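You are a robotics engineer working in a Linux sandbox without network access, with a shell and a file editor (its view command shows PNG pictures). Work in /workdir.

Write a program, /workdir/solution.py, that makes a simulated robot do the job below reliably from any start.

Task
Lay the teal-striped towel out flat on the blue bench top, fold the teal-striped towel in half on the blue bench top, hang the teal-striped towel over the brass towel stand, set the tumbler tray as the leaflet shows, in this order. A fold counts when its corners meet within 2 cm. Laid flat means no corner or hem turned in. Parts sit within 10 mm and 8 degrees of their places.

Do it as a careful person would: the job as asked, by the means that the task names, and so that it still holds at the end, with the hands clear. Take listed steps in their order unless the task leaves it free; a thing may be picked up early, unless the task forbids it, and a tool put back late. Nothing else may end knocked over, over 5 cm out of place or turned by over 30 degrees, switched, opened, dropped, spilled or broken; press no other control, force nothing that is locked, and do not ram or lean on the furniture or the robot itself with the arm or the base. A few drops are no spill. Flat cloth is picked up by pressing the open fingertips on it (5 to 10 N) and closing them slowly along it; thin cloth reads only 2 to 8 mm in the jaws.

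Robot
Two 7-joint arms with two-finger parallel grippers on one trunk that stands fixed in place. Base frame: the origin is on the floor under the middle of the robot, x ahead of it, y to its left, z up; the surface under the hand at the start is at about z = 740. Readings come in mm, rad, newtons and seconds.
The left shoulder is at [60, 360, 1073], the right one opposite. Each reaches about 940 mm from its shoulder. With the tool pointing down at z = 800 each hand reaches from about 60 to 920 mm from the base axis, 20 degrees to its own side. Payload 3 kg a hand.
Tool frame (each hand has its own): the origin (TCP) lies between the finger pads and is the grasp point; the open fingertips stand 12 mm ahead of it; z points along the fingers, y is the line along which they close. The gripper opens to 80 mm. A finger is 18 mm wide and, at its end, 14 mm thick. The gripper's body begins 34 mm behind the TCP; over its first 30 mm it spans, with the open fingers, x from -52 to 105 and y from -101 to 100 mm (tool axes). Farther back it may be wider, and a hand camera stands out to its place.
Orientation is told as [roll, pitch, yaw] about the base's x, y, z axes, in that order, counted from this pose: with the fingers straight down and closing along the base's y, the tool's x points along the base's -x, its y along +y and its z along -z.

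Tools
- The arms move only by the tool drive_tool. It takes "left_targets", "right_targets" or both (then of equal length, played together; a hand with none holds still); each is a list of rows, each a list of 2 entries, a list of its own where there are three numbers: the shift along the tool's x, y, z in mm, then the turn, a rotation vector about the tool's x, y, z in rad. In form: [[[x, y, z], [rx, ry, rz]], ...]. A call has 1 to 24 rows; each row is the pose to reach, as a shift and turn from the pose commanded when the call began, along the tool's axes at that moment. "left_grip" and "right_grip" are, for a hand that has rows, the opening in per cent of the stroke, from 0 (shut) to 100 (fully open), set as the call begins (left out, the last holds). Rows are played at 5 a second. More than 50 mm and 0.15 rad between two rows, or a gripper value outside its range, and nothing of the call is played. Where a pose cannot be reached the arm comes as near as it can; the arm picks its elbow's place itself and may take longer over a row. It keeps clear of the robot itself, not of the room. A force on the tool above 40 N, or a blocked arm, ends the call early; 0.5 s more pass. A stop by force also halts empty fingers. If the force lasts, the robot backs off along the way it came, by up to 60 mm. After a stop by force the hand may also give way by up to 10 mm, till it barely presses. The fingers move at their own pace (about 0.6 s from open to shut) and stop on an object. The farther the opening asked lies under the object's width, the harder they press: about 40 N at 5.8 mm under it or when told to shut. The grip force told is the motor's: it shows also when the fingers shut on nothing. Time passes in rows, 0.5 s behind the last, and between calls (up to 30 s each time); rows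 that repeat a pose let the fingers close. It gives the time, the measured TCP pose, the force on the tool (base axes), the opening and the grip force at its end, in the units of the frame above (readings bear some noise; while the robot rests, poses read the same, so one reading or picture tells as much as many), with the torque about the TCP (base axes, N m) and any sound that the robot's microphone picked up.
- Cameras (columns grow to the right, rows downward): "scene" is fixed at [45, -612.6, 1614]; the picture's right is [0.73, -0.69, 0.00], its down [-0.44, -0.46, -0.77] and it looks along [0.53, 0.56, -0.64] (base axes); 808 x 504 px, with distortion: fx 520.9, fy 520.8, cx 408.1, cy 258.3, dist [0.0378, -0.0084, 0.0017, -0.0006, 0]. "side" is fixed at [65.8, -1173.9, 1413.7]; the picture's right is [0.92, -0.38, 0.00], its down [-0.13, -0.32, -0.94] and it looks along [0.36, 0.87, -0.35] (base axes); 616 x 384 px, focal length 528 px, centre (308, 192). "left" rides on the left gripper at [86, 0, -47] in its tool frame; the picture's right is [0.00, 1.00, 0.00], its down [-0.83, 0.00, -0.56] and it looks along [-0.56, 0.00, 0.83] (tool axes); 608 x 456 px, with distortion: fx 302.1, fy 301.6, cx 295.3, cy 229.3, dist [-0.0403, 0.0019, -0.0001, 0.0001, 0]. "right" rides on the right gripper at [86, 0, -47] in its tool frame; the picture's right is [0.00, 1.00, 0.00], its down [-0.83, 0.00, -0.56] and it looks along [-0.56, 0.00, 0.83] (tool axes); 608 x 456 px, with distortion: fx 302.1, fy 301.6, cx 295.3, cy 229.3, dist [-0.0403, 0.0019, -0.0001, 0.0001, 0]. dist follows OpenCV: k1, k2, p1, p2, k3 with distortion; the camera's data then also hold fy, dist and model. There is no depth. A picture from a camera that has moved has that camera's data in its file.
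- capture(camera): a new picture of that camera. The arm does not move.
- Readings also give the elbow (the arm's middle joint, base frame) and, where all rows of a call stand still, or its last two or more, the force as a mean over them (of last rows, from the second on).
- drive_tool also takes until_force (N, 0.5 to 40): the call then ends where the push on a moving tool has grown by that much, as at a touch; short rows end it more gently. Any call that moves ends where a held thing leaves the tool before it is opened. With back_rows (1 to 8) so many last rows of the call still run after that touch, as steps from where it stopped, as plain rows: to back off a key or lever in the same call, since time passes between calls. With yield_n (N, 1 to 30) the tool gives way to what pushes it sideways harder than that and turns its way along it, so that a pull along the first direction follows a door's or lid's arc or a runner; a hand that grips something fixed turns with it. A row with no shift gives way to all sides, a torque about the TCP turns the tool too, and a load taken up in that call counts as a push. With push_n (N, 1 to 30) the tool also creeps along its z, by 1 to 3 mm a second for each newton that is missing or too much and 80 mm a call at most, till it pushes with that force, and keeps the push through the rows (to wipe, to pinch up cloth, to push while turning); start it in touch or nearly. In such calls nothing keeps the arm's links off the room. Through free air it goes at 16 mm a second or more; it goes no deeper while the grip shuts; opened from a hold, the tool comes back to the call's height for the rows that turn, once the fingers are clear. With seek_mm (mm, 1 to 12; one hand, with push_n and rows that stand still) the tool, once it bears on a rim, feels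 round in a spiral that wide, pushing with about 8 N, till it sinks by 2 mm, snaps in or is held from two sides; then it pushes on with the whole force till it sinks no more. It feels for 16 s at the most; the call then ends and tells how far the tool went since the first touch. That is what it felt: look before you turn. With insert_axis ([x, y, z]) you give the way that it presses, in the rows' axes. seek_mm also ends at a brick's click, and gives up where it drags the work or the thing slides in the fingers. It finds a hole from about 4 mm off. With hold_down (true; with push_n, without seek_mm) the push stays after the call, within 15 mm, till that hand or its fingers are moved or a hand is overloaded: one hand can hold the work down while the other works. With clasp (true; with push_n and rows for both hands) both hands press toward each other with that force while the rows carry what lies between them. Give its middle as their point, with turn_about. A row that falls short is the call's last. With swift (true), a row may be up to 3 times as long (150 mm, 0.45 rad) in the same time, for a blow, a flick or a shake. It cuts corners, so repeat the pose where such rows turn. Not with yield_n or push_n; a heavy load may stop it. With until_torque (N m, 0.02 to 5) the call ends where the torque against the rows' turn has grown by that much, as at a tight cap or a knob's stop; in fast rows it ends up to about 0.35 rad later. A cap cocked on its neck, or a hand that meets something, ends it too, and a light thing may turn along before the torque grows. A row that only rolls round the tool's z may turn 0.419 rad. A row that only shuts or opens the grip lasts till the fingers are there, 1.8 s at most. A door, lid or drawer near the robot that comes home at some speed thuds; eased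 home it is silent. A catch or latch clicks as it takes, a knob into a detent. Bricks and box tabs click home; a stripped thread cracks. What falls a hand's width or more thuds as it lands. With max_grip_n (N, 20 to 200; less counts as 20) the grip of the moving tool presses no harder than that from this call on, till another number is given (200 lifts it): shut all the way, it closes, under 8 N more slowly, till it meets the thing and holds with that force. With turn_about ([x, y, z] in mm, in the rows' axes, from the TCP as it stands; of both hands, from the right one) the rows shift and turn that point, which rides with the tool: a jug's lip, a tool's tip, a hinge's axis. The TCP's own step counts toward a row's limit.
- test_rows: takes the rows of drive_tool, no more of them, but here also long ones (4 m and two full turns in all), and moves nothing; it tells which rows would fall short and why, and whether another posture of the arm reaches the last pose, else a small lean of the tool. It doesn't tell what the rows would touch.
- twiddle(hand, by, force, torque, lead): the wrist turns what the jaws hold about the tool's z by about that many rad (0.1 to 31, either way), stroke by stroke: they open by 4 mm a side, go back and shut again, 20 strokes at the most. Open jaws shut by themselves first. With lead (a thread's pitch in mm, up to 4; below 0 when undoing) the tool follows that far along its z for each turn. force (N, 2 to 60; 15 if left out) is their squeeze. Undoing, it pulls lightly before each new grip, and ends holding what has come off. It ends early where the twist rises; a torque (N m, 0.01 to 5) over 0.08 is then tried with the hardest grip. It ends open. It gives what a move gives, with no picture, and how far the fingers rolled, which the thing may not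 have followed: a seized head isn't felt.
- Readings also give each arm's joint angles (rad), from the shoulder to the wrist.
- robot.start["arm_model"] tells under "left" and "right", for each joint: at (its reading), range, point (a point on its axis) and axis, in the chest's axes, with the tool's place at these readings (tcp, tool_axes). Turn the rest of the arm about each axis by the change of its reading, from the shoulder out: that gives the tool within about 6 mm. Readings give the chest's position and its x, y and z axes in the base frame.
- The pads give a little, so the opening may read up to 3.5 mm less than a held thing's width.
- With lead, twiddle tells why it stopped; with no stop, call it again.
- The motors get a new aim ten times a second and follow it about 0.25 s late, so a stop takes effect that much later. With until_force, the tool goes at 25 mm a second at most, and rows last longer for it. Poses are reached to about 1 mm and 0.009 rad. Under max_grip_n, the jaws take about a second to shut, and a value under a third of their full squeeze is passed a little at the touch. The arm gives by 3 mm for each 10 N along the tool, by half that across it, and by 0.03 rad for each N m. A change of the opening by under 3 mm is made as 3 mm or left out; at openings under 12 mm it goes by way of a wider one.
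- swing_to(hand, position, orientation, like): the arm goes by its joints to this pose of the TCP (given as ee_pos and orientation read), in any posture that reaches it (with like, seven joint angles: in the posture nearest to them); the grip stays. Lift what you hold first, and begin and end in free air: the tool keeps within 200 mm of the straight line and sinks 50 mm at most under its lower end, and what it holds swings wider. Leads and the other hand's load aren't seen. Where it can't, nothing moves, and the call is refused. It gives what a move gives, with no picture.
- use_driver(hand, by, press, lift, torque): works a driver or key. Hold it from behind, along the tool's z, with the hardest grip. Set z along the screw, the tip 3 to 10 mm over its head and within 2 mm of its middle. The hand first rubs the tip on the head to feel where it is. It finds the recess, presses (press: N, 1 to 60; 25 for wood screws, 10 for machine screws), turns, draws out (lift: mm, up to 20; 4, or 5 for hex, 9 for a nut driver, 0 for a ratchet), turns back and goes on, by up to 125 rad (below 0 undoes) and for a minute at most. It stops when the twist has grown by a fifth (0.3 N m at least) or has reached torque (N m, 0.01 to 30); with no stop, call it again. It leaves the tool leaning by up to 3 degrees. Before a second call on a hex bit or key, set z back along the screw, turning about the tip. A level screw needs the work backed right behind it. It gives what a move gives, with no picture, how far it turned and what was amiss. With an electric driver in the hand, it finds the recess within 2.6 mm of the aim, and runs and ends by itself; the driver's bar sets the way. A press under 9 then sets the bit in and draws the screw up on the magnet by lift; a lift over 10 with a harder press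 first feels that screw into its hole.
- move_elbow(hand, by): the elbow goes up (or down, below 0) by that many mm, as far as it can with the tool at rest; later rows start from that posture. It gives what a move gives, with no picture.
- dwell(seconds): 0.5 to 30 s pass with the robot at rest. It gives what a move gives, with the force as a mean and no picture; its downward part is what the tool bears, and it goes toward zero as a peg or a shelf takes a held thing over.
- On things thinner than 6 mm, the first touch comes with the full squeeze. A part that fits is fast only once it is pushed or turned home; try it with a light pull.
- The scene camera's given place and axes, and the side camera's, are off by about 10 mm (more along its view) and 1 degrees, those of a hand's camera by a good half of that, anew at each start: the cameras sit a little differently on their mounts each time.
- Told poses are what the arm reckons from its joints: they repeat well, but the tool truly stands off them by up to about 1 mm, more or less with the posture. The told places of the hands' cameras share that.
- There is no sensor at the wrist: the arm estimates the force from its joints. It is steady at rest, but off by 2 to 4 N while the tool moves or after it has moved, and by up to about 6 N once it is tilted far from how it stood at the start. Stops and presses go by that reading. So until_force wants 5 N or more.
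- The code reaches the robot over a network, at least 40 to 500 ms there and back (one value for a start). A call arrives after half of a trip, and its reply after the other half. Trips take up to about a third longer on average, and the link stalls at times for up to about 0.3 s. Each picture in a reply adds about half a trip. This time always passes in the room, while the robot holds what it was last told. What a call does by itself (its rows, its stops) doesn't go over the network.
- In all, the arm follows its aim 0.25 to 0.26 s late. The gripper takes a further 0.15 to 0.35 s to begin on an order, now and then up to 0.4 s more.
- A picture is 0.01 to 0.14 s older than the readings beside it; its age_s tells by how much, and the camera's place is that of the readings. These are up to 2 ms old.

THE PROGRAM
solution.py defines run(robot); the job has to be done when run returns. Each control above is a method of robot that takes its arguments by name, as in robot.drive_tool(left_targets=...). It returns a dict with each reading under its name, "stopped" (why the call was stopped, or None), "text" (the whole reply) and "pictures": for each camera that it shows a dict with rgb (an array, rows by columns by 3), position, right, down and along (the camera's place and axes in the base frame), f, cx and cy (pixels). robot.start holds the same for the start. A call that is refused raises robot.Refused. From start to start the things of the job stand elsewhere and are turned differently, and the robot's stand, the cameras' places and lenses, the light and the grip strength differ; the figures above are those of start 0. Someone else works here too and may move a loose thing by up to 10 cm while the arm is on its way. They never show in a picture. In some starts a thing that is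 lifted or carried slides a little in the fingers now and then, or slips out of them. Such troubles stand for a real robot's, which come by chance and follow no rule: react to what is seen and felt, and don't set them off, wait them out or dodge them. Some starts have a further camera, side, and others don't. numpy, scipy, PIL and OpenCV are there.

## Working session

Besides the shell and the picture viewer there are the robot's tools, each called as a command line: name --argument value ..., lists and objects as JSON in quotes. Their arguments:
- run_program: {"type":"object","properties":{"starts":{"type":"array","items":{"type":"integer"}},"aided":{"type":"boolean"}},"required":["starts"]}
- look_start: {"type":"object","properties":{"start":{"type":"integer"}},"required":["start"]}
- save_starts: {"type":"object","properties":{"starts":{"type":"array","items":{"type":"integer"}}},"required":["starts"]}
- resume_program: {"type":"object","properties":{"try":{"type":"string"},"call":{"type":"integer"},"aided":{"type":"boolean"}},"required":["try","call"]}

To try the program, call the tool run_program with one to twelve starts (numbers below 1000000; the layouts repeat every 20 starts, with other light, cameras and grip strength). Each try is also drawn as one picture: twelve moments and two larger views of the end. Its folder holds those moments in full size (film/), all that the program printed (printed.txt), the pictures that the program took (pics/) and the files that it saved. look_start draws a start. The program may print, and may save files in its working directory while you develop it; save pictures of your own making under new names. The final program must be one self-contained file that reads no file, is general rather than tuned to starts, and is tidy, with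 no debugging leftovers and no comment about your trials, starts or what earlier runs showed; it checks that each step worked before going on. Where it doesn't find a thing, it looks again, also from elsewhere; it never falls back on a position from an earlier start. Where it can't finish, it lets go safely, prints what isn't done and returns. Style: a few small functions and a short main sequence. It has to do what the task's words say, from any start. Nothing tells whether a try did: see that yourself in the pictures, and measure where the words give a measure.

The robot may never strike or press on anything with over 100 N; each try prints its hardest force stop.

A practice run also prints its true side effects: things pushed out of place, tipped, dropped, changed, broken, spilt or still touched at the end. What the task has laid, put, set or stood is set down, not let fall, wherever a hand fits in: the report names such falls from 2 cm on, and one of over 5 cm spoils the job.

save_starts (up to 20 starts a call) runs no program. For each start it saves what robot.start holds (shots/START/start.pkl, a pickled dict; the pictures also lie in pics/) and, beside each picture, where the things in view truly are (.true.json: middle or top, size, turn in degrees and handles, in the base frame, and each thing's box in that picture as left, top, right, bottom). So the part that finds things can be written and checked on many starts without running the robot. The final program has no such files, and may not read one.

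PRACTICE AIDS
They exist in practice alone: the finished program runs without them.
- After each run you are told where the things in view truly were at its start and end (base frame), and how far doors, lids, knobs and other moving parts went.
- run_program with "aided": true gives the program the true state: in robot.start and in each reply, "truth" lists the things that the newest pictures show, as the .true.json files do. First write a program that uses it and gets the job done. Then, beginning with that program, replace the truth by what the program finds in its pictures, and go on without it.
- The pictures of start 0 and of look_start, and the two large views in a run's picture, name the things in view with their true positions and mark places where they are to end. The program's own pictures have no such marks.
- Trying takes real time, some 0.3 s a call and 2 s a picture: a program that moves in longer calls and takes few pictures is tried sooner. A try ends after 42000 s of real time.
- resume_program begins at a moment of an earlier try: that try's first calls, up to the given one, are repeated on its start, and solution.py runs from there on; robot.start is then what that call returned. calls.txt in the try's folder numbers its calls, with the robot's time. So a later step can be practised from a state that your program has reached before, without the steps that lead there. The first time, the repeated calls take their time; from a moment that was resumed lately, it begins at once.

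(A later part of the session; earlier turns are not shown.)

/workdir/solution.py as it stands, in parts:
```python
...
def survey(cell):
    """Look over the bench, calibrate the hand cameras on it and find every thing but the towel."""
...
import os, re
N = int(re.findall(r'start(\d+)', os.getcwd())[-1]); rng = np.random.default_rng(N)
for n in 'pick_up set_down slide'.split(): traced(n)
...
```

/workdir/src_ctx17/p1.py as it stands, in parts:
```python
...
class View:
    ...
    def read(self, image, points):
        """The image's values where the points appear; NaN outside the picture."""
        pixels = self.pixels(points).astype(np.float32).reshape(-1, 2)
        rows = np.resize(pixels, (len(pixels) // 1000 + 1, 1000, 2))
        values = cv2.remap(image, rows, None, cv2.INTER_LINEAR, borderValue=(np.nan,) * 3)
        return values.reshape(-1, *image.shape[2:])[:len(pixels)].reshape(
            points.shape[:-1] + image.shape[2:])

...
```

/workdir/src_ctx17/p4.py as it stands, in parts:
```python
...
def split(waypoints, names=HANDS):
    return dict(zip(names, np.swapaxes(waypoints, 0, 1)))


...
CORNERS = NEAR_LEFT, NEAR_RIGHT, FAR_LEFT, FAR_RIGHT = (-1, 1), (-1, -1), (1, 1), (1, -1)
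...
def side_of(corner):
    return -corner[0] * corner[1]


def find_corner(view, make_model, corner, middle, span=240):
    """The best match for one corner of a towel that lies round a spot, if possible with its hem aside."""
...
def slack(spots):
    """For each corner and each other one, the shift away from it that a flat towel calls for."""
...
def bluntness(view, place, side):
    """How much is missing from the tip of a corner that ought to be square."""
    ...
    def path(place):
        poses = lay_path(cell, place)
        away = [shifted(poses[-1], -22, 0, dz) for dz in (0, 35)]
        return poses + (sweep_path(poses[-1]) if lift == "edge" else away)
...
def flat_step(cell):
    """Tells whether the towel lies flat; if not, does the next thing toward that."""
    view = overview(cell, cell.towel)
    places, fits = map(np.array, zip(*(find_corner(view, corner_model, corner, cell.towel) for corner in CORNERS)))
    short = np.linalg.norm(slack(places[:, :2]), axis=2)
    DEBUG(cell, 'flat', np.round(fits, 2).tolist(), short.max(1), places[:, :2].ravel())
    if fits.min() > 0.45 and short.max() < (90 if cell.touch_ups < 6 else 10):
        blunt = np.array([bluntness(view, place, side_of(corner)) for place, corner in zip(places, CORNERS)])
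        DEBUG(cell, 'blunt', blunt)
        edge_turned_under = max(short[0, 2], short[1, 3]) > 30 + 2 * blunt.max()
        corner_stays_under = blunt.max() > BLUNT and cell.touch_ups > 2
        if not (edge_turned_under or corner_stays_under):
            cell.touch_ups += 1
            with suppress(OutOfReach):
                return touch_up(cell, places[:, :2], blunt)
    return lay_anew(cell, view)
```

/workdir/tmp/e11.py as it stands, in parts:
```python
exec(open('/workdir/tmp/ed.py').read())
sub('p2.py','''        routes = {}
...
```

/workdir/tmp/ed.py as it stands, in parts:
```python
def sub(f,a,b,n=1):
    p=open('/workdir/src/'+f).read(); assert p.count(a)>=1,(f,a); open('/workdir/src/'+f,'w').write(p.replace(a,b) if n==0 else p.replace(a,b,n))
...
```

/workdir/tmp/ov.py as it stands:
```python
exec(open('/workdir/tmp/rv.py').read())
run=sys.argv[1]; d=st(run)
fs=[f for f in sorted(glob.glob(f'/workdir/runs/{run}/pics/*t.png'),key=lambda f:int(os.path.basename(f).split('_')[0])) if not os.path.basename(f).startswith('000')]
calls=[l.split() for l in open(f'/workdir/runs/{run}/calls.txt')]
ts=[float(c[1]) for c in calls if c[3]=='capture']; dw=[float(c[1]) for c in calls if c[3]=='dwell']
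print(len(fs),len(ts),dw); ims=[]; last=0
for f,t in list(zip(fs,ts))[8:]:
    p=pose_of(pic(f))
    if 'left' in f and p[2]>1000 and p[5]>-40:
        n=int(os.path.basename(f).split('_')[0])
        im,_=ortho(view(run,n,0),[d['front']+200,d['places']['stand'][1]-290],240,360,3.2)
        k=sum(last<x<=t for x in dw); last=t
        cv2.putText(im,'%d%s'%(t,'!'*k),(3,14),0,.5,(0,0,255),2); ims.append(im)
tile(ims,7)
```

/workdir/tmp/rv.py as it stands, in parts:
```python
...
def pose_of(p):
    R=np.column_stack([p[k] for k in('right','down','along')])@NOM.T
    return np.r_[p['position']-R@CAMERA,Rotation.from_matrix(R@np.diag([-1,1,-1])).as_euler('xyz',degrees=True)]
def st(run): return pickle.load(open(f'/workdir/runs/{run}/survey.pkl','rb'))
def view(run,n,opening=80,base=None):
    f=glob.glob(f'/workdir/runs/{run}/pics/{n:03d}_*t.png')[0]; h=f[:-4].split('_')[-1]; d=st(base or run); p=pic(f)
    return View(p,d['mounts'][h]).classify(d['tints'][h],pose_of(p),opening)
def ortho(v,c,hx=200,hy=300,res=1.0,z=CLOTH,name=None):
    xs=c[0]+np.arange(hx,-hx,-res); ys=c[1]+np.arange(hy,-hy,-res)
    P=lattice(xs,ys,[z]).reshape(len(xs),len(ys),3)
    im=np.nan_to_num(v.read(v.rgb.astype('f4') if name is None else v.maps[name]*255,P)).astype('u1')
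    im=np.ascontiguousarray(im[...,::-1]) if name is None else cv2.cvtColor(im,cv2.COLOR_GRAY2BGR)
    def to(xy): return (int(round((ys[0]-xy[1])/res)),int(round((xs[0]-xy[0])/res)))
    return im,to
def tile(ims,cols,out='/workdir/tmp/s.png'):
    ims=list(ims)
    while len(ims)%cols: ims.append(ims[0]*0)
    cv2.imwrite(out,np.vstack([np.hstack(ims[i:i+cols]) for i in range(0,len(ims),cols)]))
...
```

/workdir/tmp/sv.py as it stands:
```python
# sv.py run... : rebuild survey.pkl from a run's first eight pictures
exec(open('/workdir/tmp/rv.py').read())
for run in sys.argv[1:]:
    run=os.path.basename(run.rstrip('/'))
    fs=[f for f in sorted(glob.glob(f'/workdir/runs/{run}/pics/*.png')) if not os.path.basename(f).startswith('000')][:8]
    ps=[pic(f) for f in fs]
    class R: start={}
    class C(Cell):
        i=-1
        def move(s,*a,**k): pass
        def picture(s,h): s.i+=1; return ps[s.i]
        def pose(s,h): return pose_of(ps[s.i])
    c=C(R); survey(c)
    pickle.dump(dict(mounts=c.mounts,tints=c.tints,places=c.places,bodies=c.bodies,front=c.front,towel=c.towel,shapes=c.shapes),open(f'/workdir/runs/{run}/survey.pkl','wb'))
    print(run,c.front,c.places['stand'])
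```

View /workdir/tmp/s.png

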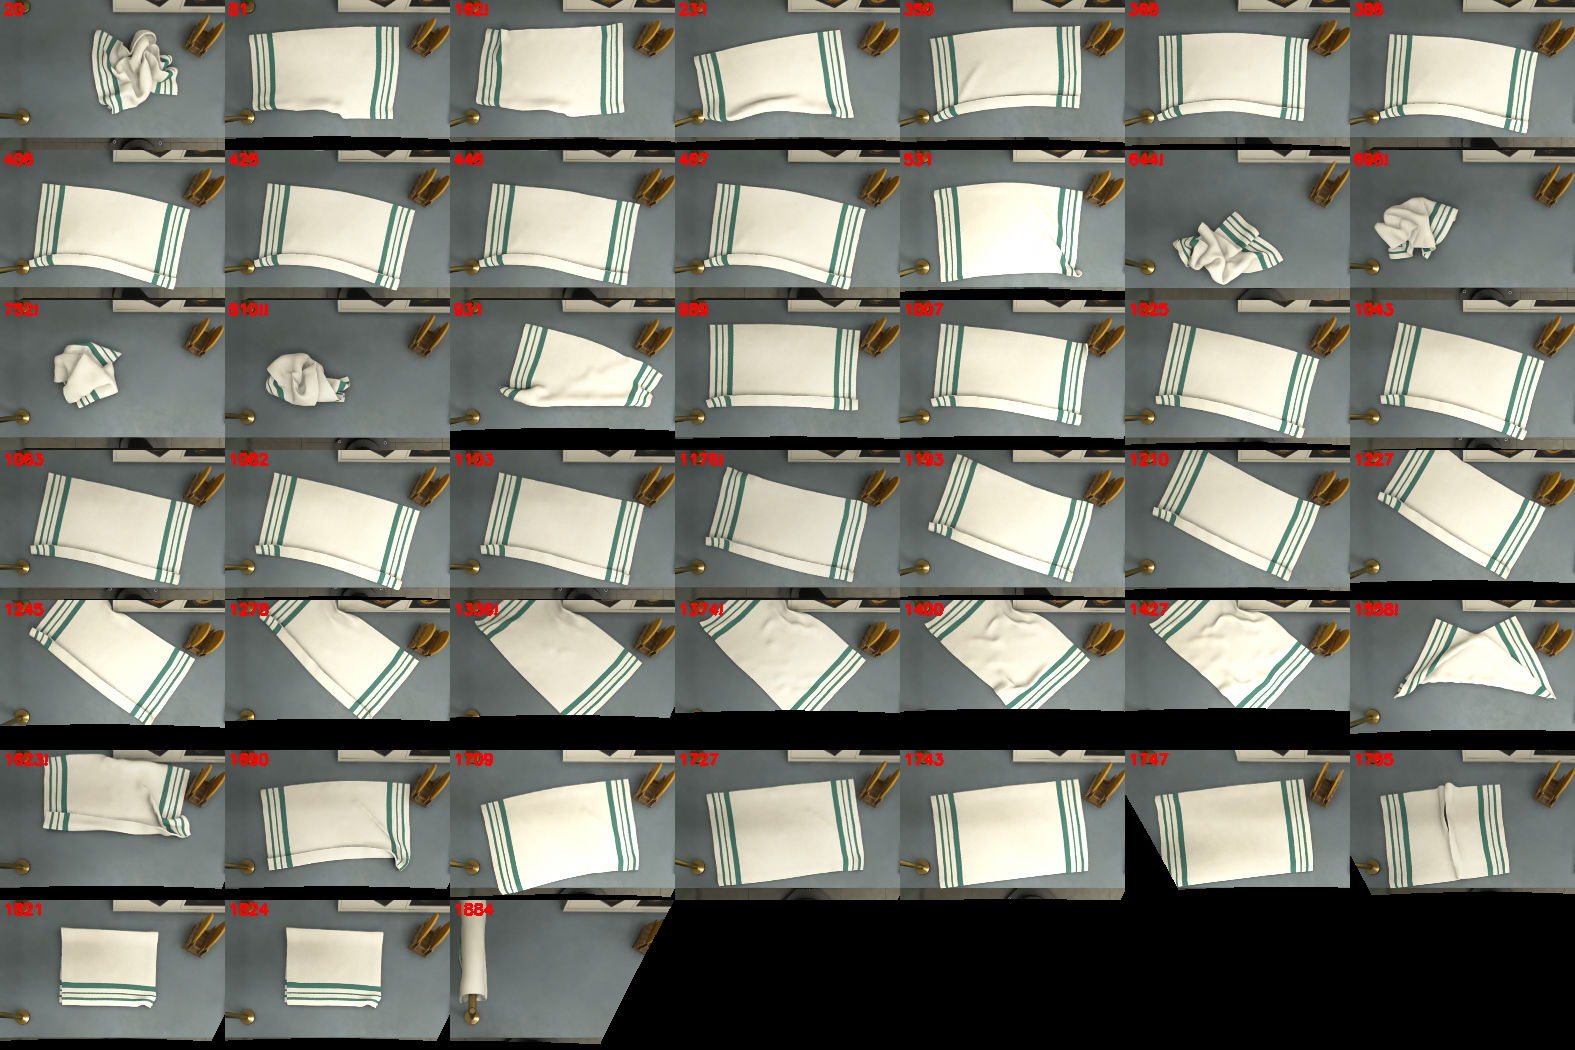

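```bash
cd /workdir && for n in 1604 1608 1600; do python3 tmp/ov.py 149_start$n; cp tmp/s.png tmp/ov$n.png; done; python3 -c "
import cv2,numpy as np
cv2.imwrite('tmp/s.png',np.vstack([cv2.imread(f'tmp/ov{n}.png') for n in (1604,1608,1600)]))"
```

```text
112 112 [61.7]
93 93 [168.2, 173.7, 179.2, 181.8, 312.9, 511.5, 839.7]
68 68 [470.4]
```

View /workdir/tmp/s.png

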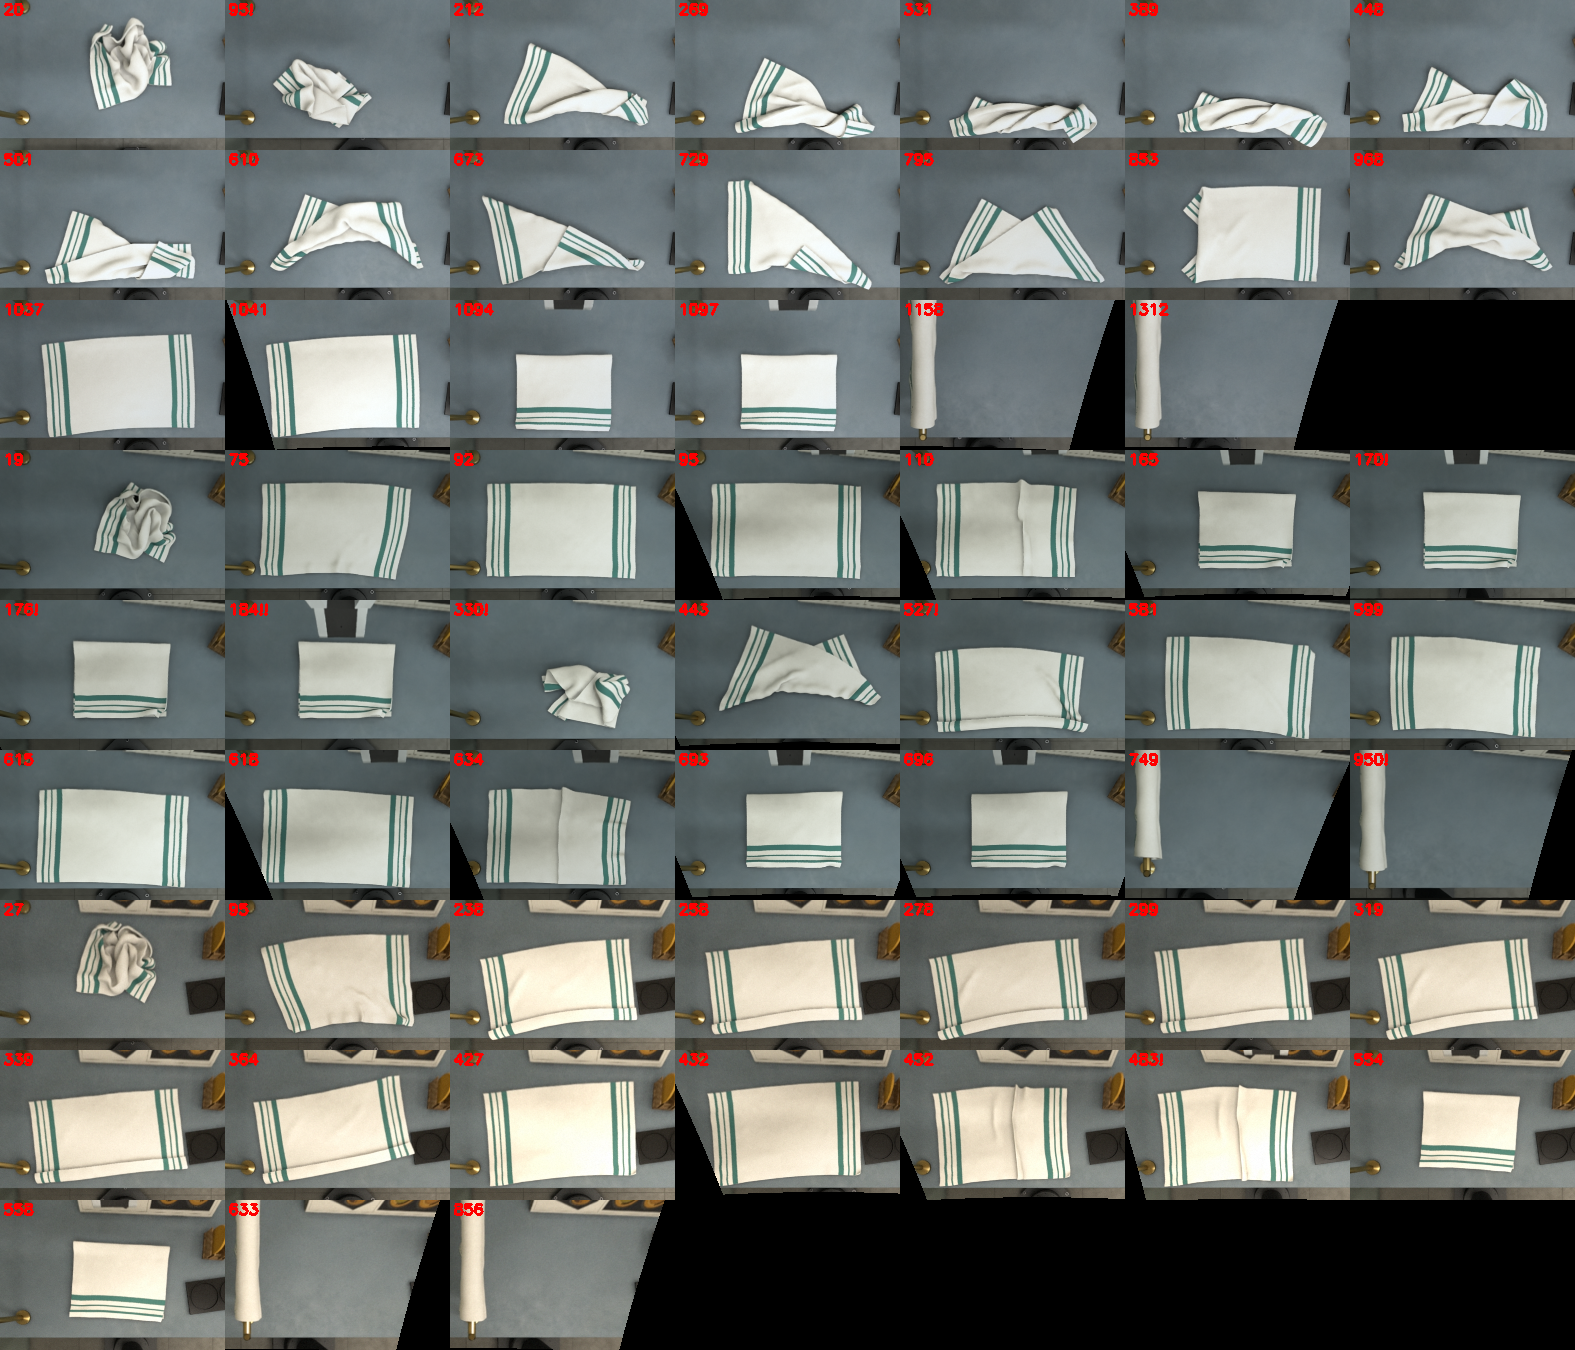

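```bash
cd /workdir && cat > tmp/fl.py <<'E'
exec(open('/workdir/tmp/rv.py').read())
for run in sys.argv[1:]:
    d=st(run); print(run)
    fs=[f for f in sorted(glob.glob(f'/workdir/runs/{run}/pics/*t.png'),key=lambda f:int(os.path.basename(f).split('_')[0])) if not os.path.basename(f).startswith('000')]
    ts=[float(c.split()[1]) for c in open(f'/workdir/runs/{run}/calls.txt') if 'capture' in c]
    for f,t in list(zip(fs,ts))[8:]:
        p=pose_of(pic(f))
        if 'left' in f and p[2]>1115 and p[5]>-40:
            v=view(run,int(os.path.basename(f).split('_')[0]),0); tw=np.array([d['front']+190,d['places']['stand'][1]-310,0])
            places,fits=map(np.array,zip(*(find_corner(v,corner_model,c,tw) for c in CORNERS)))
            short=np.linalg.norm(slack(places[:,:2]),axis=2)
            if fits.min()>.45 and short.max()<90: print(' ',int(t),fits.round(2).tolist(),'across',short[0,2].round(),short[1,3].round(),'max',short.max().round(),'blunt',np.round([bluntness(v,p,side_of(c)) for p,c in zip(places,CORNERS)]))
E
python3 tmp/fl.py 149_start1600 149_start1609 149_start1608
python3 - <<'E'
exec(open('/workdir/tmp/rv.py').read())
# history from dev logs: across-shortness before each touch-up and how it went on
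seqs=[]
for f in sorted(glob.glob('/workdir/runs/1[0-4]*/log.txt'))+sorted(glob.glob('/workdir/runs/09*/log.txt')):
    cur=[]
    for l in open(f):
        m=re.match(r'\[ *[\d.]+\] flat \[(.*?)\] \[(.*?)\] \[(.*?)\]',l)
        if m:
            fits=eval('['+m[1]+']'); sp=np.array(m[3].split(),float).reshape(4,2); s=np.linalg.norm(slack(sp),axis=2)
            if min(fits)>.45 and s.max()<90: cur.append((int(s[0,2]),int(s[1,3])))
        elif '] plan_flat' in l or 'CHECKPOINT flat' in l:
            if cur and any(min(c)>12 for c in cur): seqs.append((f.split('/')[-2],cur,'FLAT' if 'CHECK' in l else 'anew'))
            cur=[]
for s in seqs: print(*s)
E
```

```text
149_start1600
  238 [0.91, 0.95, 0.8, 0.83] across 38.0 37.0 max 38.0 blunt [9. 4. 3. 3.]
  258 [0.9, 0.94, 0.76, 0.83] across 34.0 36.0 max 36.0 blunt [9. 3. 2. 3.]
  278 [0.91, 0.94, 0.8, 0.83] across 35.0 36.0 max 36.0 blunt [10.  5.  3.  3.]
  299 [0.9, 0.95, 0.77, 0.83] across 35.0 36.0 max 36.0 blunt [9. 4. 2. 3.]
  319 [0.91, 0.95, 0.82, 0.83] across 34.0 39.0 max 39.0 blunt [10.  2.  3.  3.]
  339 [0.91, 0.95, 0.76, 0.83] across 34.0 39.0 max 39.0 blunt [8. 3. 3. 3.]
  364 [0.93, 0.94, 0.75, 0.77] across 34.0 40.0 max 40.0 blunt [9. 2. 2. 3.]
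  427 [0.89, 0.9, 0.8, 0.82] across 0.0 0.0 max 9.0 blunt [2. 7. 3. 4.]
149_start1609
  81 [0.84, 0.97, 0.86, 0.86] across 56.0 3.0 max 56.0 blunt [7. 4. 5. 6.]
  350 [0.87, 0.96, 0.86, 0.91] across 33.0 36.0 max 36.0 blunt [5. 2. 2. 2.]
  368 [0.89, 0.97, 0.88, 0.88] across 30.0 35.0 max 35.0 blunt [6. 4. 3. 2.]
  386 [0.83, 0.96, 0.87, 0.92] across 31.0 36.0 max 36.0 blunt [5. 3. 3. 4.]
  406 [0.87, 0.89, 0.87, 0.93] across 31.0 36.0 max 36.0 blunt [3. 3. 3. 3.]
  426 [0.87, 0.86, 0.86, 0.93] across 30.0 35.0 max 35.0 blunt [6. 5. 3. 3.]
  446 [0.87, 0.89, 0.87, 0.93] across 31.0 34.0 max 34.0 blunt [6. 3. 3. 3.]
  467 [0.88, 0.9, 0.87, 0.94] across 30.0 35.0 max 35.0 blunt [5. 3. 3. 2.]
  989 [0.92, 0.94, 0.85, 0.87] across 34.0 40.0 max 40.0 blunt [7. 5. 0. 2.]
  1007 [0.92, 0.96, 0.85, 0.76] across 34.0 37.0 max 37.0 blunt [9. 5. 3. 8.]
  1025 [0.92, 0.95, 0.84, 0.89] across 34.0 37.0 max 37.0 blunt [7. 5. 4. 3.]
  1043 [0.92, 0.95, 0.84, 0.89] across 34.0 35.0 max 35.0 blunt [8. 8. 3. 4.]
  1063 [0.91, 0.96, 0.84, 0.88] across 34.0 34.0 max 34.0 blunt [8. 4. 1. 3.]
  1082 [0.93, 0.95, 0.84, 0.9] across 34.0 35.0 max 35.0 blunt [9. 5. 3. 5.]
  1103 [0.92, 0.95, 0.84, 0.88] across 34.0 34.0 max 34.0 blunt [7. 4. 3. 3.]
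  1176 [0.92, 0.94, 0.65, 0.85] across 40.0 40.0 max 40.0 blunt [ 7.  2.  4. 10.]
  1193 [0.91, 0.94, 0.7, 0.86] across 39.0 37.0 max 39.0 blunt [8. 3. 3. 6.]
  1210 [0.9, 0.94, 0.69, 0.9] across 38.0 36.0 max 38.0 blunt [6. 3. 3. 3.]
  1623 [0.9, 0.54, 0.8, 0.81] across 69.0 84.0 max 84.0 blunt [5. 9. 3. 6.]
  1690 [0.96, 0.5, 0.85, 0.82] across 37.0 24.0 max 37.0 blunt [4. 6. 4. 7.]
  1709 [0.85, 0.72, 0.86, 0.84] across 4.0 7.0 max 22.0 blunt [12.  6.  4.  3.]
  1727 [0.94, 0.72, 0.79, 0.81] across 0.0 8.0 max 11.0 blunt [5. 8. 3. 5.]
  1743 [0.94, 0.96, 0.82, 0.82] across 1.0 2.0 max 2.0 blunt [3. 8. 4. 3.]
149_start1608
  75 [0.82, 0.87, 0.82, 0.81] across 4.0 4.0 max 40.0 blunt [6. 5. 6. 7.]
  92 [0.86, 0.93, 0.82, 0.75] across 1.0 2.0 max 3.0 blunt [7. 2. 5. 7.]
  527 [0.74, 0.82, 0.81, 0.85] across 42.0 55.0 max 55.0 blunt [ 5. 13.  8.  5.]
  581 [0.92, 0.88, 0.78, 0.71] across 1.0 14.0 max 27.0 blunt [ 4.  2.  7. 26.]
  599 [0.9, 0.91, 0.77, 0.84] across 1.0 9.0 max 18.0 blunt [3. 3. 5. 4.]
  615 [0.89, 0.92, 0.75, 0.85] across 2.0 6.0 max 6.0 blunt [4. 5. 5. 4.]
104_start1025 [(38, 83)] anew
104_start1031 [(34, 53)] anew
104_start1038 [(35, 34), (35, 34), (36, 34), (37, 34), (34, 35), (35, 33), (38, 32)] anew
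105_start1119 [(45, 78)] anew
106_start1120 [(22, 23), (21, 21), (19, 21), (18, 21), (19, 21), (18, 21), (18, 21)] anew
106_start1120 [(35, 64), (34, 58)] anew
124_start1409 [(29, 37), (37, 38), (35, 37), (33, 35), (34, 35), (35, 36), (37, 37)] anew
124_start1413 [(33, 86)] anew
```

```bash
cd /workdir && python3 - <<'E'
exec(open('/workdir/tmp/ed.py').read())
sub('p4.py','''        edge_turned_under = max(short[0, 2], short[1, 3]) > 30 + 2 * blunt.max()
''','''        hems_short = short[0, 2], short[1, 3]
        edge_turned_in = min(hems_short) > 17 or max(hems_short) > 30 + 2 * blunt.max()
''')
sub('p4.py','if not (edge_turned_under or','if not (edge_turned_in or')
E
./make.sh && awk 'length>120' solution.py; grep -n "DEBUG\|CHECKPOINT\|FAILED\|open(" solution.py; rm -rf src_ctx18; cp -r src src_ctx18; cp solution.py solution_cand_18.py; diff solution_cand_17.py solution.py
```

```text
1832 solution.py
1277c1277,1278
<         edge_turned_under = max(short[0, 2], short[1, 3]) > 30 + 2 * blunt.max()
---
>         hems_short = short[0, 2], short[1, 3]
>         edge_turned_in = min(hems_short) > 17 or max(hems_short) > 30 + 2 * blunt.max()
1279c1280
<         if not (edge_turned_under or corner_stays_under):
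---
>         if not (edge_turned_in or corner_stays_under):
1632a1634,1657
> def tips_at(xy, z, yaw, pitch):
>     """The hand's pose over a spot, with its fingertips at a height."""
>     pose = hand_pose(xy, BENCH, yaw, pitch)
>     return shifted(pose, dz=z - BENCH - tip_height(pose, 0))
> 
> 
> def push_mat(cell, middle, spot):
>     """Push a mat that laps onto the tray into a ring, by its edge, the fingertips just over what it lies on."""
>     def way(turn, pitch):
>         reach = MAT_RADIUS + (14 if turn else 9 - pitch / 5)
>         yaw = wrap(heading + turn, MID_YAW["right"])
>         return np.array([tips_at(spot - (to_go + reach) * unit(heading), BENCH + z, yaw, pitch) for to_go, z in steps])
> 
>     heading, off, cell.touch_ups = bearing(spot - middle), apart(middle, spot), cell.touch_ups + 1
>     steps = [(off + 6, z) for z in (85, 26, 10 - 8 * ramp(off, 45, 55))] + [(min(off, 40), 10), (0, 10), (0, 85)]
>     ways = [way(turn, pitch) for pitch in (0, 15, 30) for turn in (0, 90, -90)]
>     path = cell.go("right", ways, 0, "push the mat", ["tray", "mat"], 25)
>     cell.move({"right": path[1:2]})
>     if cell.move({"right": path[2:3]}, step=3, until_force=6):
>         path[:, 2] = np.maximum(path[:, 2], cell.pose("right")[2] + 1)
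>     cell.move({"right": path[2:-1]}, step=4, until_force=12)
>     cell.move({"right": [shifted(cell.pose("right"), dz=75)]})
> 
> 
1634c1659
<     """Take a mat that lies flat by its rim, and put it in a ring."""
---
>     """Get a mat that lies flat into a ring: push it if it laps onto the tray there, else take it by its rim."""
1641a1667,1669
>     if apart(place, spot) < 85 and cell.touch_ups < 6:
>         with suppress(OutOfReach):
>             return push_mat(cell, place[:2], spot)
1646a1675
>     pitch = np.interp(min(apart(xy, SHOULDER["right"]) for xy in (place, spot)), [240, 340], [25, 0])
1648c1677,1679
<         pose, view = hover_over(cell, [hand_pose(place, BENCH + 12, yaw) for yaw in yaws], 80, "mat")
---
>         pose, view = hover_over(cell, [tips_at(place, BENCH, yaw, pitch) for yaw in yaws], 80, "mat")
>         pose[:2] = max((locate([view], model, place, 15) for model in models), key=lambda match: match.score).place[:2]
>         pick_up(cell, "mat", pose, 2 * MAT_RADIUS - 3)
1651,1654c1682,1683
<     pose[:2] = max((locate([view], model, place, 15) for model in models), key=lambda match: match.score).place[:2]
<     pick_up(cell, "mat", pose, 2 * MAT_RADIUS - 3)
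<     set_down(cell, [hand_pose(spot, MAT_TOP + 9, yaw) for yaw in YAWS], 80)
<     open_and_rise(cell, 80)
---
>     set_down(cell, [tips_at(spot, TRAY_FLOOR + 3, yaw, pitch) for yaw in YAWS], 80)
>     return open_and_rise(cell, 80)
```

run_program --starts '[1612,1613,1614,1615,1616,1617,1618,1619,1620,1621,1625,1629]'

```text
start 1612: the program ran to its end; ended at 1351 s after 800 calls; force stops 0; side effects: none; picture: runs/153_start1612/film.png
truly, at the start (base frame, mm): 
truly, at the end (base frame, mm): teal-striped towel middle [551.0, 460.0, 913.0], its own corners [[689.0, 482.0, 857.0], [397.0, 483.0, 883.0], [403.0, 463.0, 862.0], [688.0, 464.0, 849.0]], 13% lying open; blue bench top top [665.0, 70.0, 740.0], turned -90.0 degrees; tumbler tray middle [406.0, -258.0, 744.0], turned -95.0 degrees; round mat middle [401.0, -305.0, 749.0], turned 117.0 degrees; tooth glass middle [413.0, -210.0, 795.0], turned -112.0 degrees; round mat middle [410.0, -213.0, 749.0], turned 116.0 degrees; tooth glass middle [403.0, -303.0, 795.0], turned -124.0 degrees
The job is done.

start 1613: the program ran to its end; ended at 411 s after 288 calls; force stops 0; side effects: none; picture: runs/153_start1613/film.png
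truly, at the start (base frame, mm): 
truly, at the end (base frame, mm): teal-striped towel middle [594.0, 410.0, 913.0], its own corners [[739.0, 434.0, 864.0], [447.0, 428.0, 873.0], [449.0, 424.0, 854.0], [740.0, 428.0, 852.0]], 13% lying open; blue bench top top [715.0, 20.0, 740.0], turned -90.0 degrees; tumbler tray middle [467.0, -296.0, 744.0], turned -125.0 degrees; round mat middle [439.0, -337.0, 749.0], turned 115.0 degrees; tooth glass middle [495.0, -258.0, 795.0], turned -90.0 degrees; round mat middle [495.0, -260.0, 749.0], turned 117.0 degrees; tooth glass middle [443.0, -333.0, 795.0], turned -67.0 degrees
The job is done.

start 1614: the program ran to its end; ended at 454 s after 299 calls; force stops 0; side effects: none; picture: runs/153_start1614/film.png
truly, at the start (base frame, mm): 
truly, at the end (base frame, mm): teal-striped towel middle [604.0, 410.0, 913.0], its own corners [[748.0, 432.0, 866.0], [458.0, 424.0, 874.0], [453.0, 421.0, 858.0], [745.0, 426.0, 851.0]], 13% lying open; blue bench top top [715.0, 20.0, 740.0], turned -90.0 degrees; tumbler tray middle [455.0, -320.0, 744.0], turned 102.0 degrees; round mat middle [465.0, -369.0, 749.0], turned 115.0 degrees; tooth glass middle [444.0, -273.0, 795.0], turned -81.0 degrees; round mat middle [447.0, -275.0, 749.0], turned 116.0 degrees; tooth glass middle [467.0, -362.0, 795.0], turned -83.0 degrees
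The job is done.

start 1615: the program ran to its end; ended at 1330 s after 876 calls; force stops 0; side effects: none; picture: runs/153_start1615/film.png
truly, at the start (base frame, mm): 
truly, at the end (base frame, mm): teal-striped towel middle [561.0, 361.0, 913.0], its own corners [[708.0, 382.0, 862.0], [415.0, 383.0, 865.0], [416.0, 380.0, 852.0], [706.0, 365.0, 852.0]], 13% lying open; blue bench top top [665.0, -30.0, 740.0], turned -90.0 degrees; tumbler tray middle [424.0, -278.0, 744.0], turned -78.0 degrees; round mat middle [436.0, -324.0, 749.0], turned 115.0 degrees; tooth glass middle [415.0, -231.0, 795.0], turned -116.0 degrees; round mat middle [413.0, -234.0, 749.0], turned 117.0 degrees; tooth glass middle [433.0, -324.0, 795.0], turned -68.0 degrees; coaster rack middle [625.0, -316.0, 757.0], turned -97.0 degrees
The job is done.

start 1616: the program ran to its end; ended at 1025 s after 690 calls; force stops 0; side effects: none; picture: runs/153_start1616/film.png
truly, at the start (base frame, mm): 
truly, at the end (base frame, mm): teal-striped towel middle [512.0, 411.0, 913.0], its own corners [[659.0, 433.0, 858.0], [366.0, 427.0, 865.0], [365.0, 427.0, 849.0], [653.0, 415.0, 848.0]], 14% lying open; blue bench top top [615.0, 20.0, 740.0], turned -90.0 degrees; tumbler tray middle [382.0, -366.0, 744.0], turned -107.0 degrees; round mat middle [371.0, -411.0, 749.0], turned 114.0 degrees; tooth glass middle [396.0, -321.0, 795.0], turned -61.0 degrees; round mat middle [398.0, -320.0, 749.0], turned 126.0 degrees; tooth glass middle [369.0, -410.0, 795.0], turned -98.0 degrees
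The job is done.

start 1617: the program ran to its end; ended at 678 s after 411 calls; force stops 0; side effects: none; picture: runs/153_start1617/film.png
truly, at the start (base frame, mm): 
truly, at the end (base frame, mm): teal-striped towel middle [546.0, 460.0, 913.0], its own corners [[401.0, 485.0, 876.0], [694.0, 486.0, 872.0], [688.0, 464.0, 860.0], [400.0, 473.0, 861.0]], 13% lying open; blue bench top top [665.0, 70.0, 740.0], turned -90.0 degrees; tumbler tray middle [428.0, -151.0, 744.0], turned -110.0 degrees; round mat middle [409.0, -195.0, 749.0], turned -53.0 degrees; tooth glass middle [445.0, -108.0, 795.0], turned -65.0 degrees; round mat middle [443.0, -108.0, 749.0], turned -55.0 degrees; tooth glass middle [411.0, -197.0, 795.0], turned -94.0 degrees
The job is done.

start 1618: the program ran to its end; ended at 396 s after 294 calls; force stops 0; side effects: none; picture: runs/153_start1618/film.png
truly, at the start (base frame, mm): 
truly, at the end (base frame, mm): teal-striped towel middle [514.0, 410.0, 913.0], its own corners [[658.0, 431.0, 862.0], [367.0, 427.0, 867.0], [367.0, 423.0, 853.0], [661.0, 425.0, 851.0]], 13% lying open; blue bench top top [615.0, 20.0, 740.0], turned -90.0 degrees; tumbler tray middle [385.0, -281.0, 744.0], turned -102.0 degrees; round mat middle [377.0, -330.0, 749.0], turned 117.0 degrees; tooth glass middle [397.0, -236.0, 795.0], turned -48.0 degrees; round mat middle [394.0, -235.0, 749.0], turned -57.0 degrees; tooth glass middle [378.0, -327.0, 795.0], turned -80.0 degrees
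The job is done.

start 1619: the program ran to its end; ended at 441 s after 298 calls; force stops 0; side effects: none; picture: runs/153_start1619/film.png
truly, at the start (base frame, mm): 
truly, at the end (base frame, mm): teal-striped towel middle [457.0, 311.0, 912.0], its own corners [[603.0, 327.0, 850.0], [314.0, 327.0, 852.0], [312.0, 322.0, 842.0], [605.0, 320.0, 842.0]], 13% lying open; blue bench top top [565.0, -80.0, 740.0], turned -90.0 degrees; tumbler tray middle [343.0, -443.0, 744.0], turned -85.0 degrees; round mat middle [349.0, -491.0, 749.0], turned 117.0 degrees; tooth glass middle [340.0, -396.0, 795.0], turned -97.0 degrees; round mat middle [340.0, -398.0, 749.0], turned 102.0 degrees; tooth glass middle [347.0, -488.0, 795.0], turned -63.0 degrees; coaster rack middle [486.0, -307.0, 757.0], turned -93.0 degrees
The job is done.

start 1620: the program ran to its end; ended at 527 s after 371 calls; force stops 0; side effects: none; picture: runs/153_start1620/film.png
truly, at the start (base frame, mm): 
truly, at the end (base frame, mm): teal-striped towel middle [511.0, 411.0, 913.0], its own corners [[657.0, 437.0, 863.0], [368.0, 437.0, 861.0], [366.0, 433.0, 850.0], [654.0, 415.0, 852.0]], 14% lying open; blue bench top top [615.0, 20.0, 740.0], turned -90.0 degrees; tumbler tray middle [405.0, -219.0, 744.0], turned -82.0 degrees; round mat middle [410.0, -264.0, 749.0], turned -56.0 degrees; tooth glass middle [399.0, -171.0, 795.0], turned -113.0 degrees; round mat middle [400.0, -175.0, 749.0], turned 116.0 degrees; tooth glass middle [413.0, -264.0, 795.0], turned -64.0 degrees
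The job is done.

start 1621: the program ran to its end; ended at 459 s after 315 calls; force stops 0; side effects: none; picture: runs/153_start1621/film.png
truly, at the start (base frame, mm): 
truly, at the end (base frame, mm): teal-striped towel middle [595.0, 410.0, 913.0], its own corners [[740.0, 432.0, 864.0], [450.0, 426.0, 871.0], [447.0, 422.0, 854.0], [738.0, 425.0, 852.0]], 13% lying open; blue bench top top [715.0, 20.0, 740.0], turned -90.0 degrees; tumbler tray middle [479.0, -163.0, 744.0], turned 85.0 degrees; round mat middle [474.0, -212.0, 749.0], turned 114.0 degrees; tooth glass middle [485.0, -115.0, 795.0], turned -72.0 degrees; round mat middle [482.0, -119.0, 749.0], turned 114.0 degrees; tooth glass middle [475.0, -209.0, 795.0], turned -72.0 degrees
The job is done.

start 1625: the program ran to its end; ended at 397 s after 280 calls; force stops 0; side effects: none; picture: runs/153_start1625/film.png
truly, at the start (base frame, mm): 
truly, at the end (base frame, mm): teal-striped towel middle [466.0, 261.0, 913.0], its own corners [[608.0, 282.0, 857.0], [320.0, 278.0, 865.0], [320.0, 274.0, 850.0], [611.0, 275.0, 848.0]], 13% lying open; blue bench top top [565.0, -130.0, 740.0], turned -90.0 degrees; tumbler tray middle [319.0, -377.0, 744.0], turned -95.0 degrees; round mat middle [316.0, -425.0, 749.0], turned 130.0 degrees; tooth glass middle [326.0, -328.0, 795.0], turned -65.0 degrees; round mat middle [324.0, -332.0, 749.0], turned 102.0 degrees; tooth glass middle [316.0, -424.0, 795.0], turned 170.0 degrees; coaster rack middle [450.0, -353.0, 757.0], turned -59.0 degrees
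The job is done.

start 1629: the program ran to its end; ended at 2559 s after 1545 calls; force stops 0; side effects: none; picture: runs/153_start1629/film.png
truly, at the start (base frame, mm): 
truly, at the end (base frame, mm): 
Not done: lay the towel flat, fold it and hang it; set the tumbler tray (there is no room to park).
```

```bash
cd /workdir; python3 tmp/sv.py runs/153_* >/dev/null; for r in runs/153_*; do echo $r $(grep dwell $r/calls.txt | awk '{print $2}' | tr '\n' ' '); done; python3 tmp/ov.py 153_start1629
```

```text
runs/153_start1612 247.4 272.9 279.7 282.4 461.4 597.3
runs/153_start1613
runs/153_start1614 336.2
runs/153_start1615 80.2 203.1 432.3 691.7
runs/153_start1616 72.4 376.2 428.6 481.3
runs/153_start1617 167.0 272.7
runs/153_start1618 296.9
runs/153_start1619 358.5
runs/153_start1620
runs/153_start1621 337.6
runs/153_start1625
runs/153_start1629 195.4 625.7 1018.0 1069.4 1319.1 1334.4 1559.8 1841.4 2135.2 2345.9 2358.3 2366.3 2377.3 2388.5 2399.0 2409.4 2420.1 2427.5 2438.0 2448.4 2458.8 2469.3 2479.8 2487.3 2497.8 2508.2 2518.6 2529.2 2539.7 2547.1 2554.6
147 147 [195.4, 625.7, 1018.0, 1069.4, 1319.1, 1334.4, 1559.8, 1841.4, 2135.2, 2345.9, 2358.3, 2366.3, 2377.3, 2388.5, 2399.0, 2409.4, 2420.1, 2427.5, 2438.0, 2448.4, 2458.8, 2469.3, 2479.8, 2487.3, 2497.8, 2508.2, 2518.6, 2529.2, 2539.7, 2547.1, 2554.6]
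```

View /workdir/tmp/s.png

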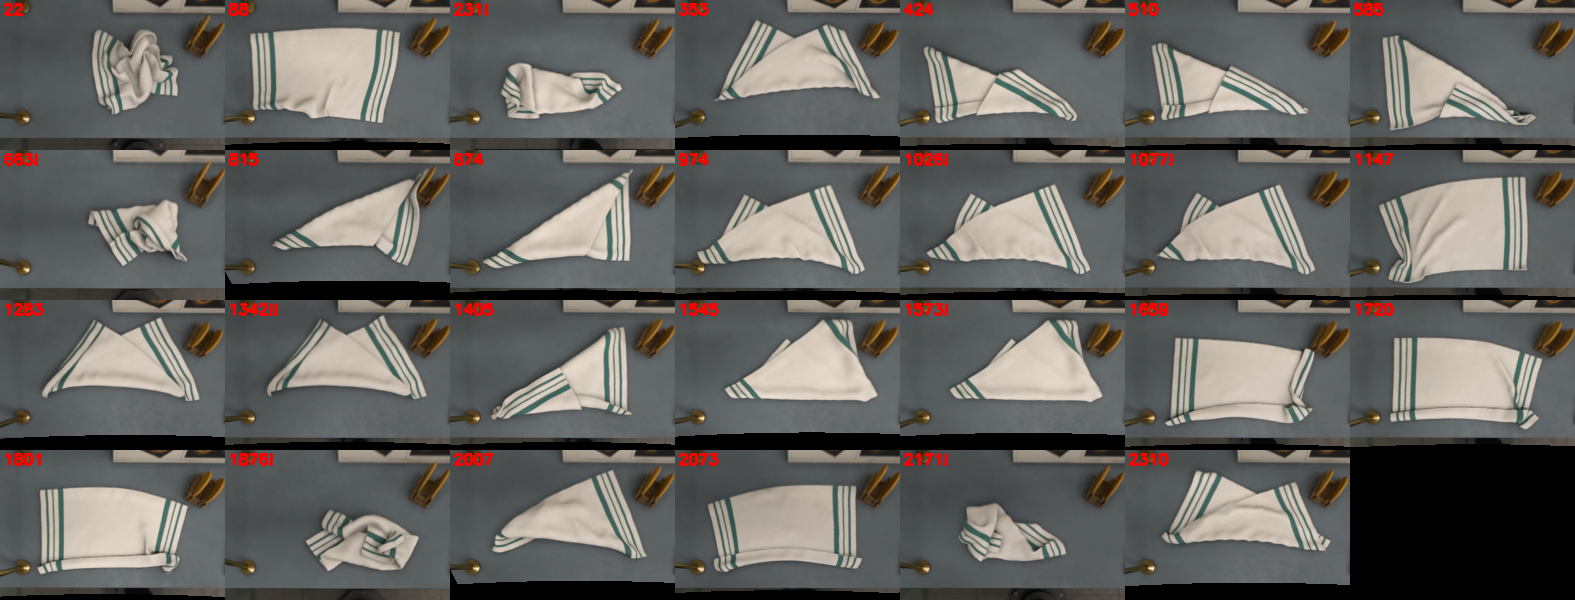

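View /workdir/runs/153_start1629/film.png

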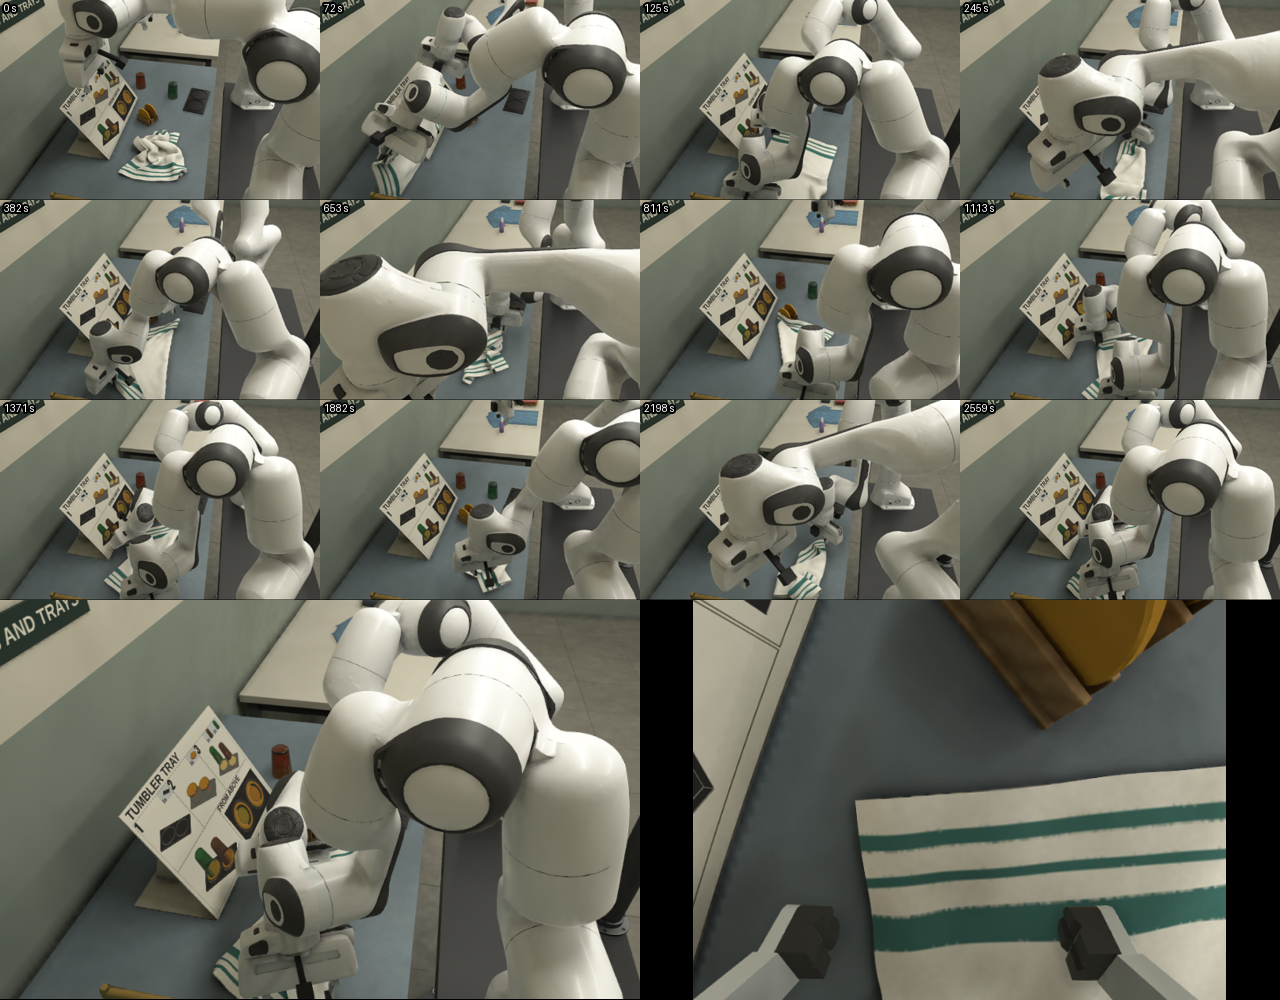

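```bash
cd /workdir; cmp solution.py solution_cand_18.py; cat > tmp/l9.py <<'E'
exec(open('/workdir/tmp/rv.py').read())
ims=[]
for r in sorted(glob.glob('/workdir/runs/*_start*')):
    run=os.path.basename(r); k=int(run[:3]); n=int(re.findall(r'start(\d+)',run)[0])
    if n%20!=9 or k<80 or k in (148,150,151,152) or not os.path.exists(r+'/survey.pkl'): continue
    d=st(run)
    fs=[f for f in sorted(glob.glob(r+'/pics/*t.png'),key=lambda f:int(os.path.basename(f).split('_')[0])) if not os.path.basename(f).startswith('000')][8:]
    end=open(r+'/calls.txt').readlines()[-1].split()[1]
    ov=[]
    for f in fs:
        p=pose_of(pic(f))
        if 'left' in f and p[2]>1000 and p[5]>-40: ov.append(f)
        if len(ov)==2: break
    if len(ov)<2: continue
    print(run,end,[ (os.path.basename(f)[:-4],pose_of(pic(f)).round().astype(int).tolist()) for f in fs[fs.index(ov[0])+1:fs.index(ov[1])] if 'left' in f])
    im,_=ortho(view(run,int(os.path.basename(ov[1]).split('_')[0]),0),[d['front']+200,d['places']['stand'][1]-270],220,340,1.7)
    cv2.putText(im,run+' '+end,(3,14),0,.5,(0,0,255),2); ims.append(im)
tile(ims,4)
E
python3 tmp/l9.py
```

```text
081_start709 434.8 [('026_left', [340, 190, 857, 0, 0, -116])]
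088_start729 423.7 [('025_left', [337, 189, 857, 0, 0, -116])]
096_start1009 1500.2 [('024_left', [327, 166, 857, 0, 0, -99]), ('028_left', [339, 188, 857, 0, 0, -98])]
104_start1029 229.3 [('049_left', [367, 302, 953, 0, 10, -75]), ('052_left', [361, 278, 858, 0, 0, -139])]
105_start1109 795.0 [('026_left', [342, 194, 858, 0, 0, -118])]
106_start1129 237.8 [('049_left', [368, 303, 954, 0, 10, -75]), ('053_left', [362, 278, 857, 0, 0, -114])]
107_start1209 444.1 [('025_left', [320, 161, 857, 0, 0, -112]), ('028_left', [341, 191, 857, 0, 0, -114])]
109_start1229 393.2 [('024_left', [336, 190, 857, 0, 0, -115])]
111_start1209 249.4 [('023_left', [340, 193, 857, 0, 0, -116])]
113_start1309 526.6 [('026_left', [337, 189, 857, 0, 0, -115])]
114_start1409 466.1 [('024_left', [339, 192, 857, 0, 0, -117])]
115_start1429 431.7 [('023_left', [325, 165, 857, 0, 0, -101]), ('026_left', [338, 187, 857, 0, 0, -100])]
124_start1409 798.3 [('026_left', [337, 191, 857, 0, 0, -116])]
129_start1449 618.9 [('024_left', [325, 165, 857, 0, 0, -101]), ('028_left', [337, 187, 857, 0, 0, -118])]
132_start1509 594.7 [('025_left', [336, 189, 857, 0, -1, -115])]
142_start1529 399.5 [('024_left', [337, 190, 857, 0, 0, -115])]
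149_start1609 2165.8 [('024_left', [337, 190, 857, 0, 0, -115])]
153_start1629 2559.3 [('026_left', [326, 166, 857, 0, 0, -103]), ('030_left', [341, 191, 857, 0, 0, -111])]
```

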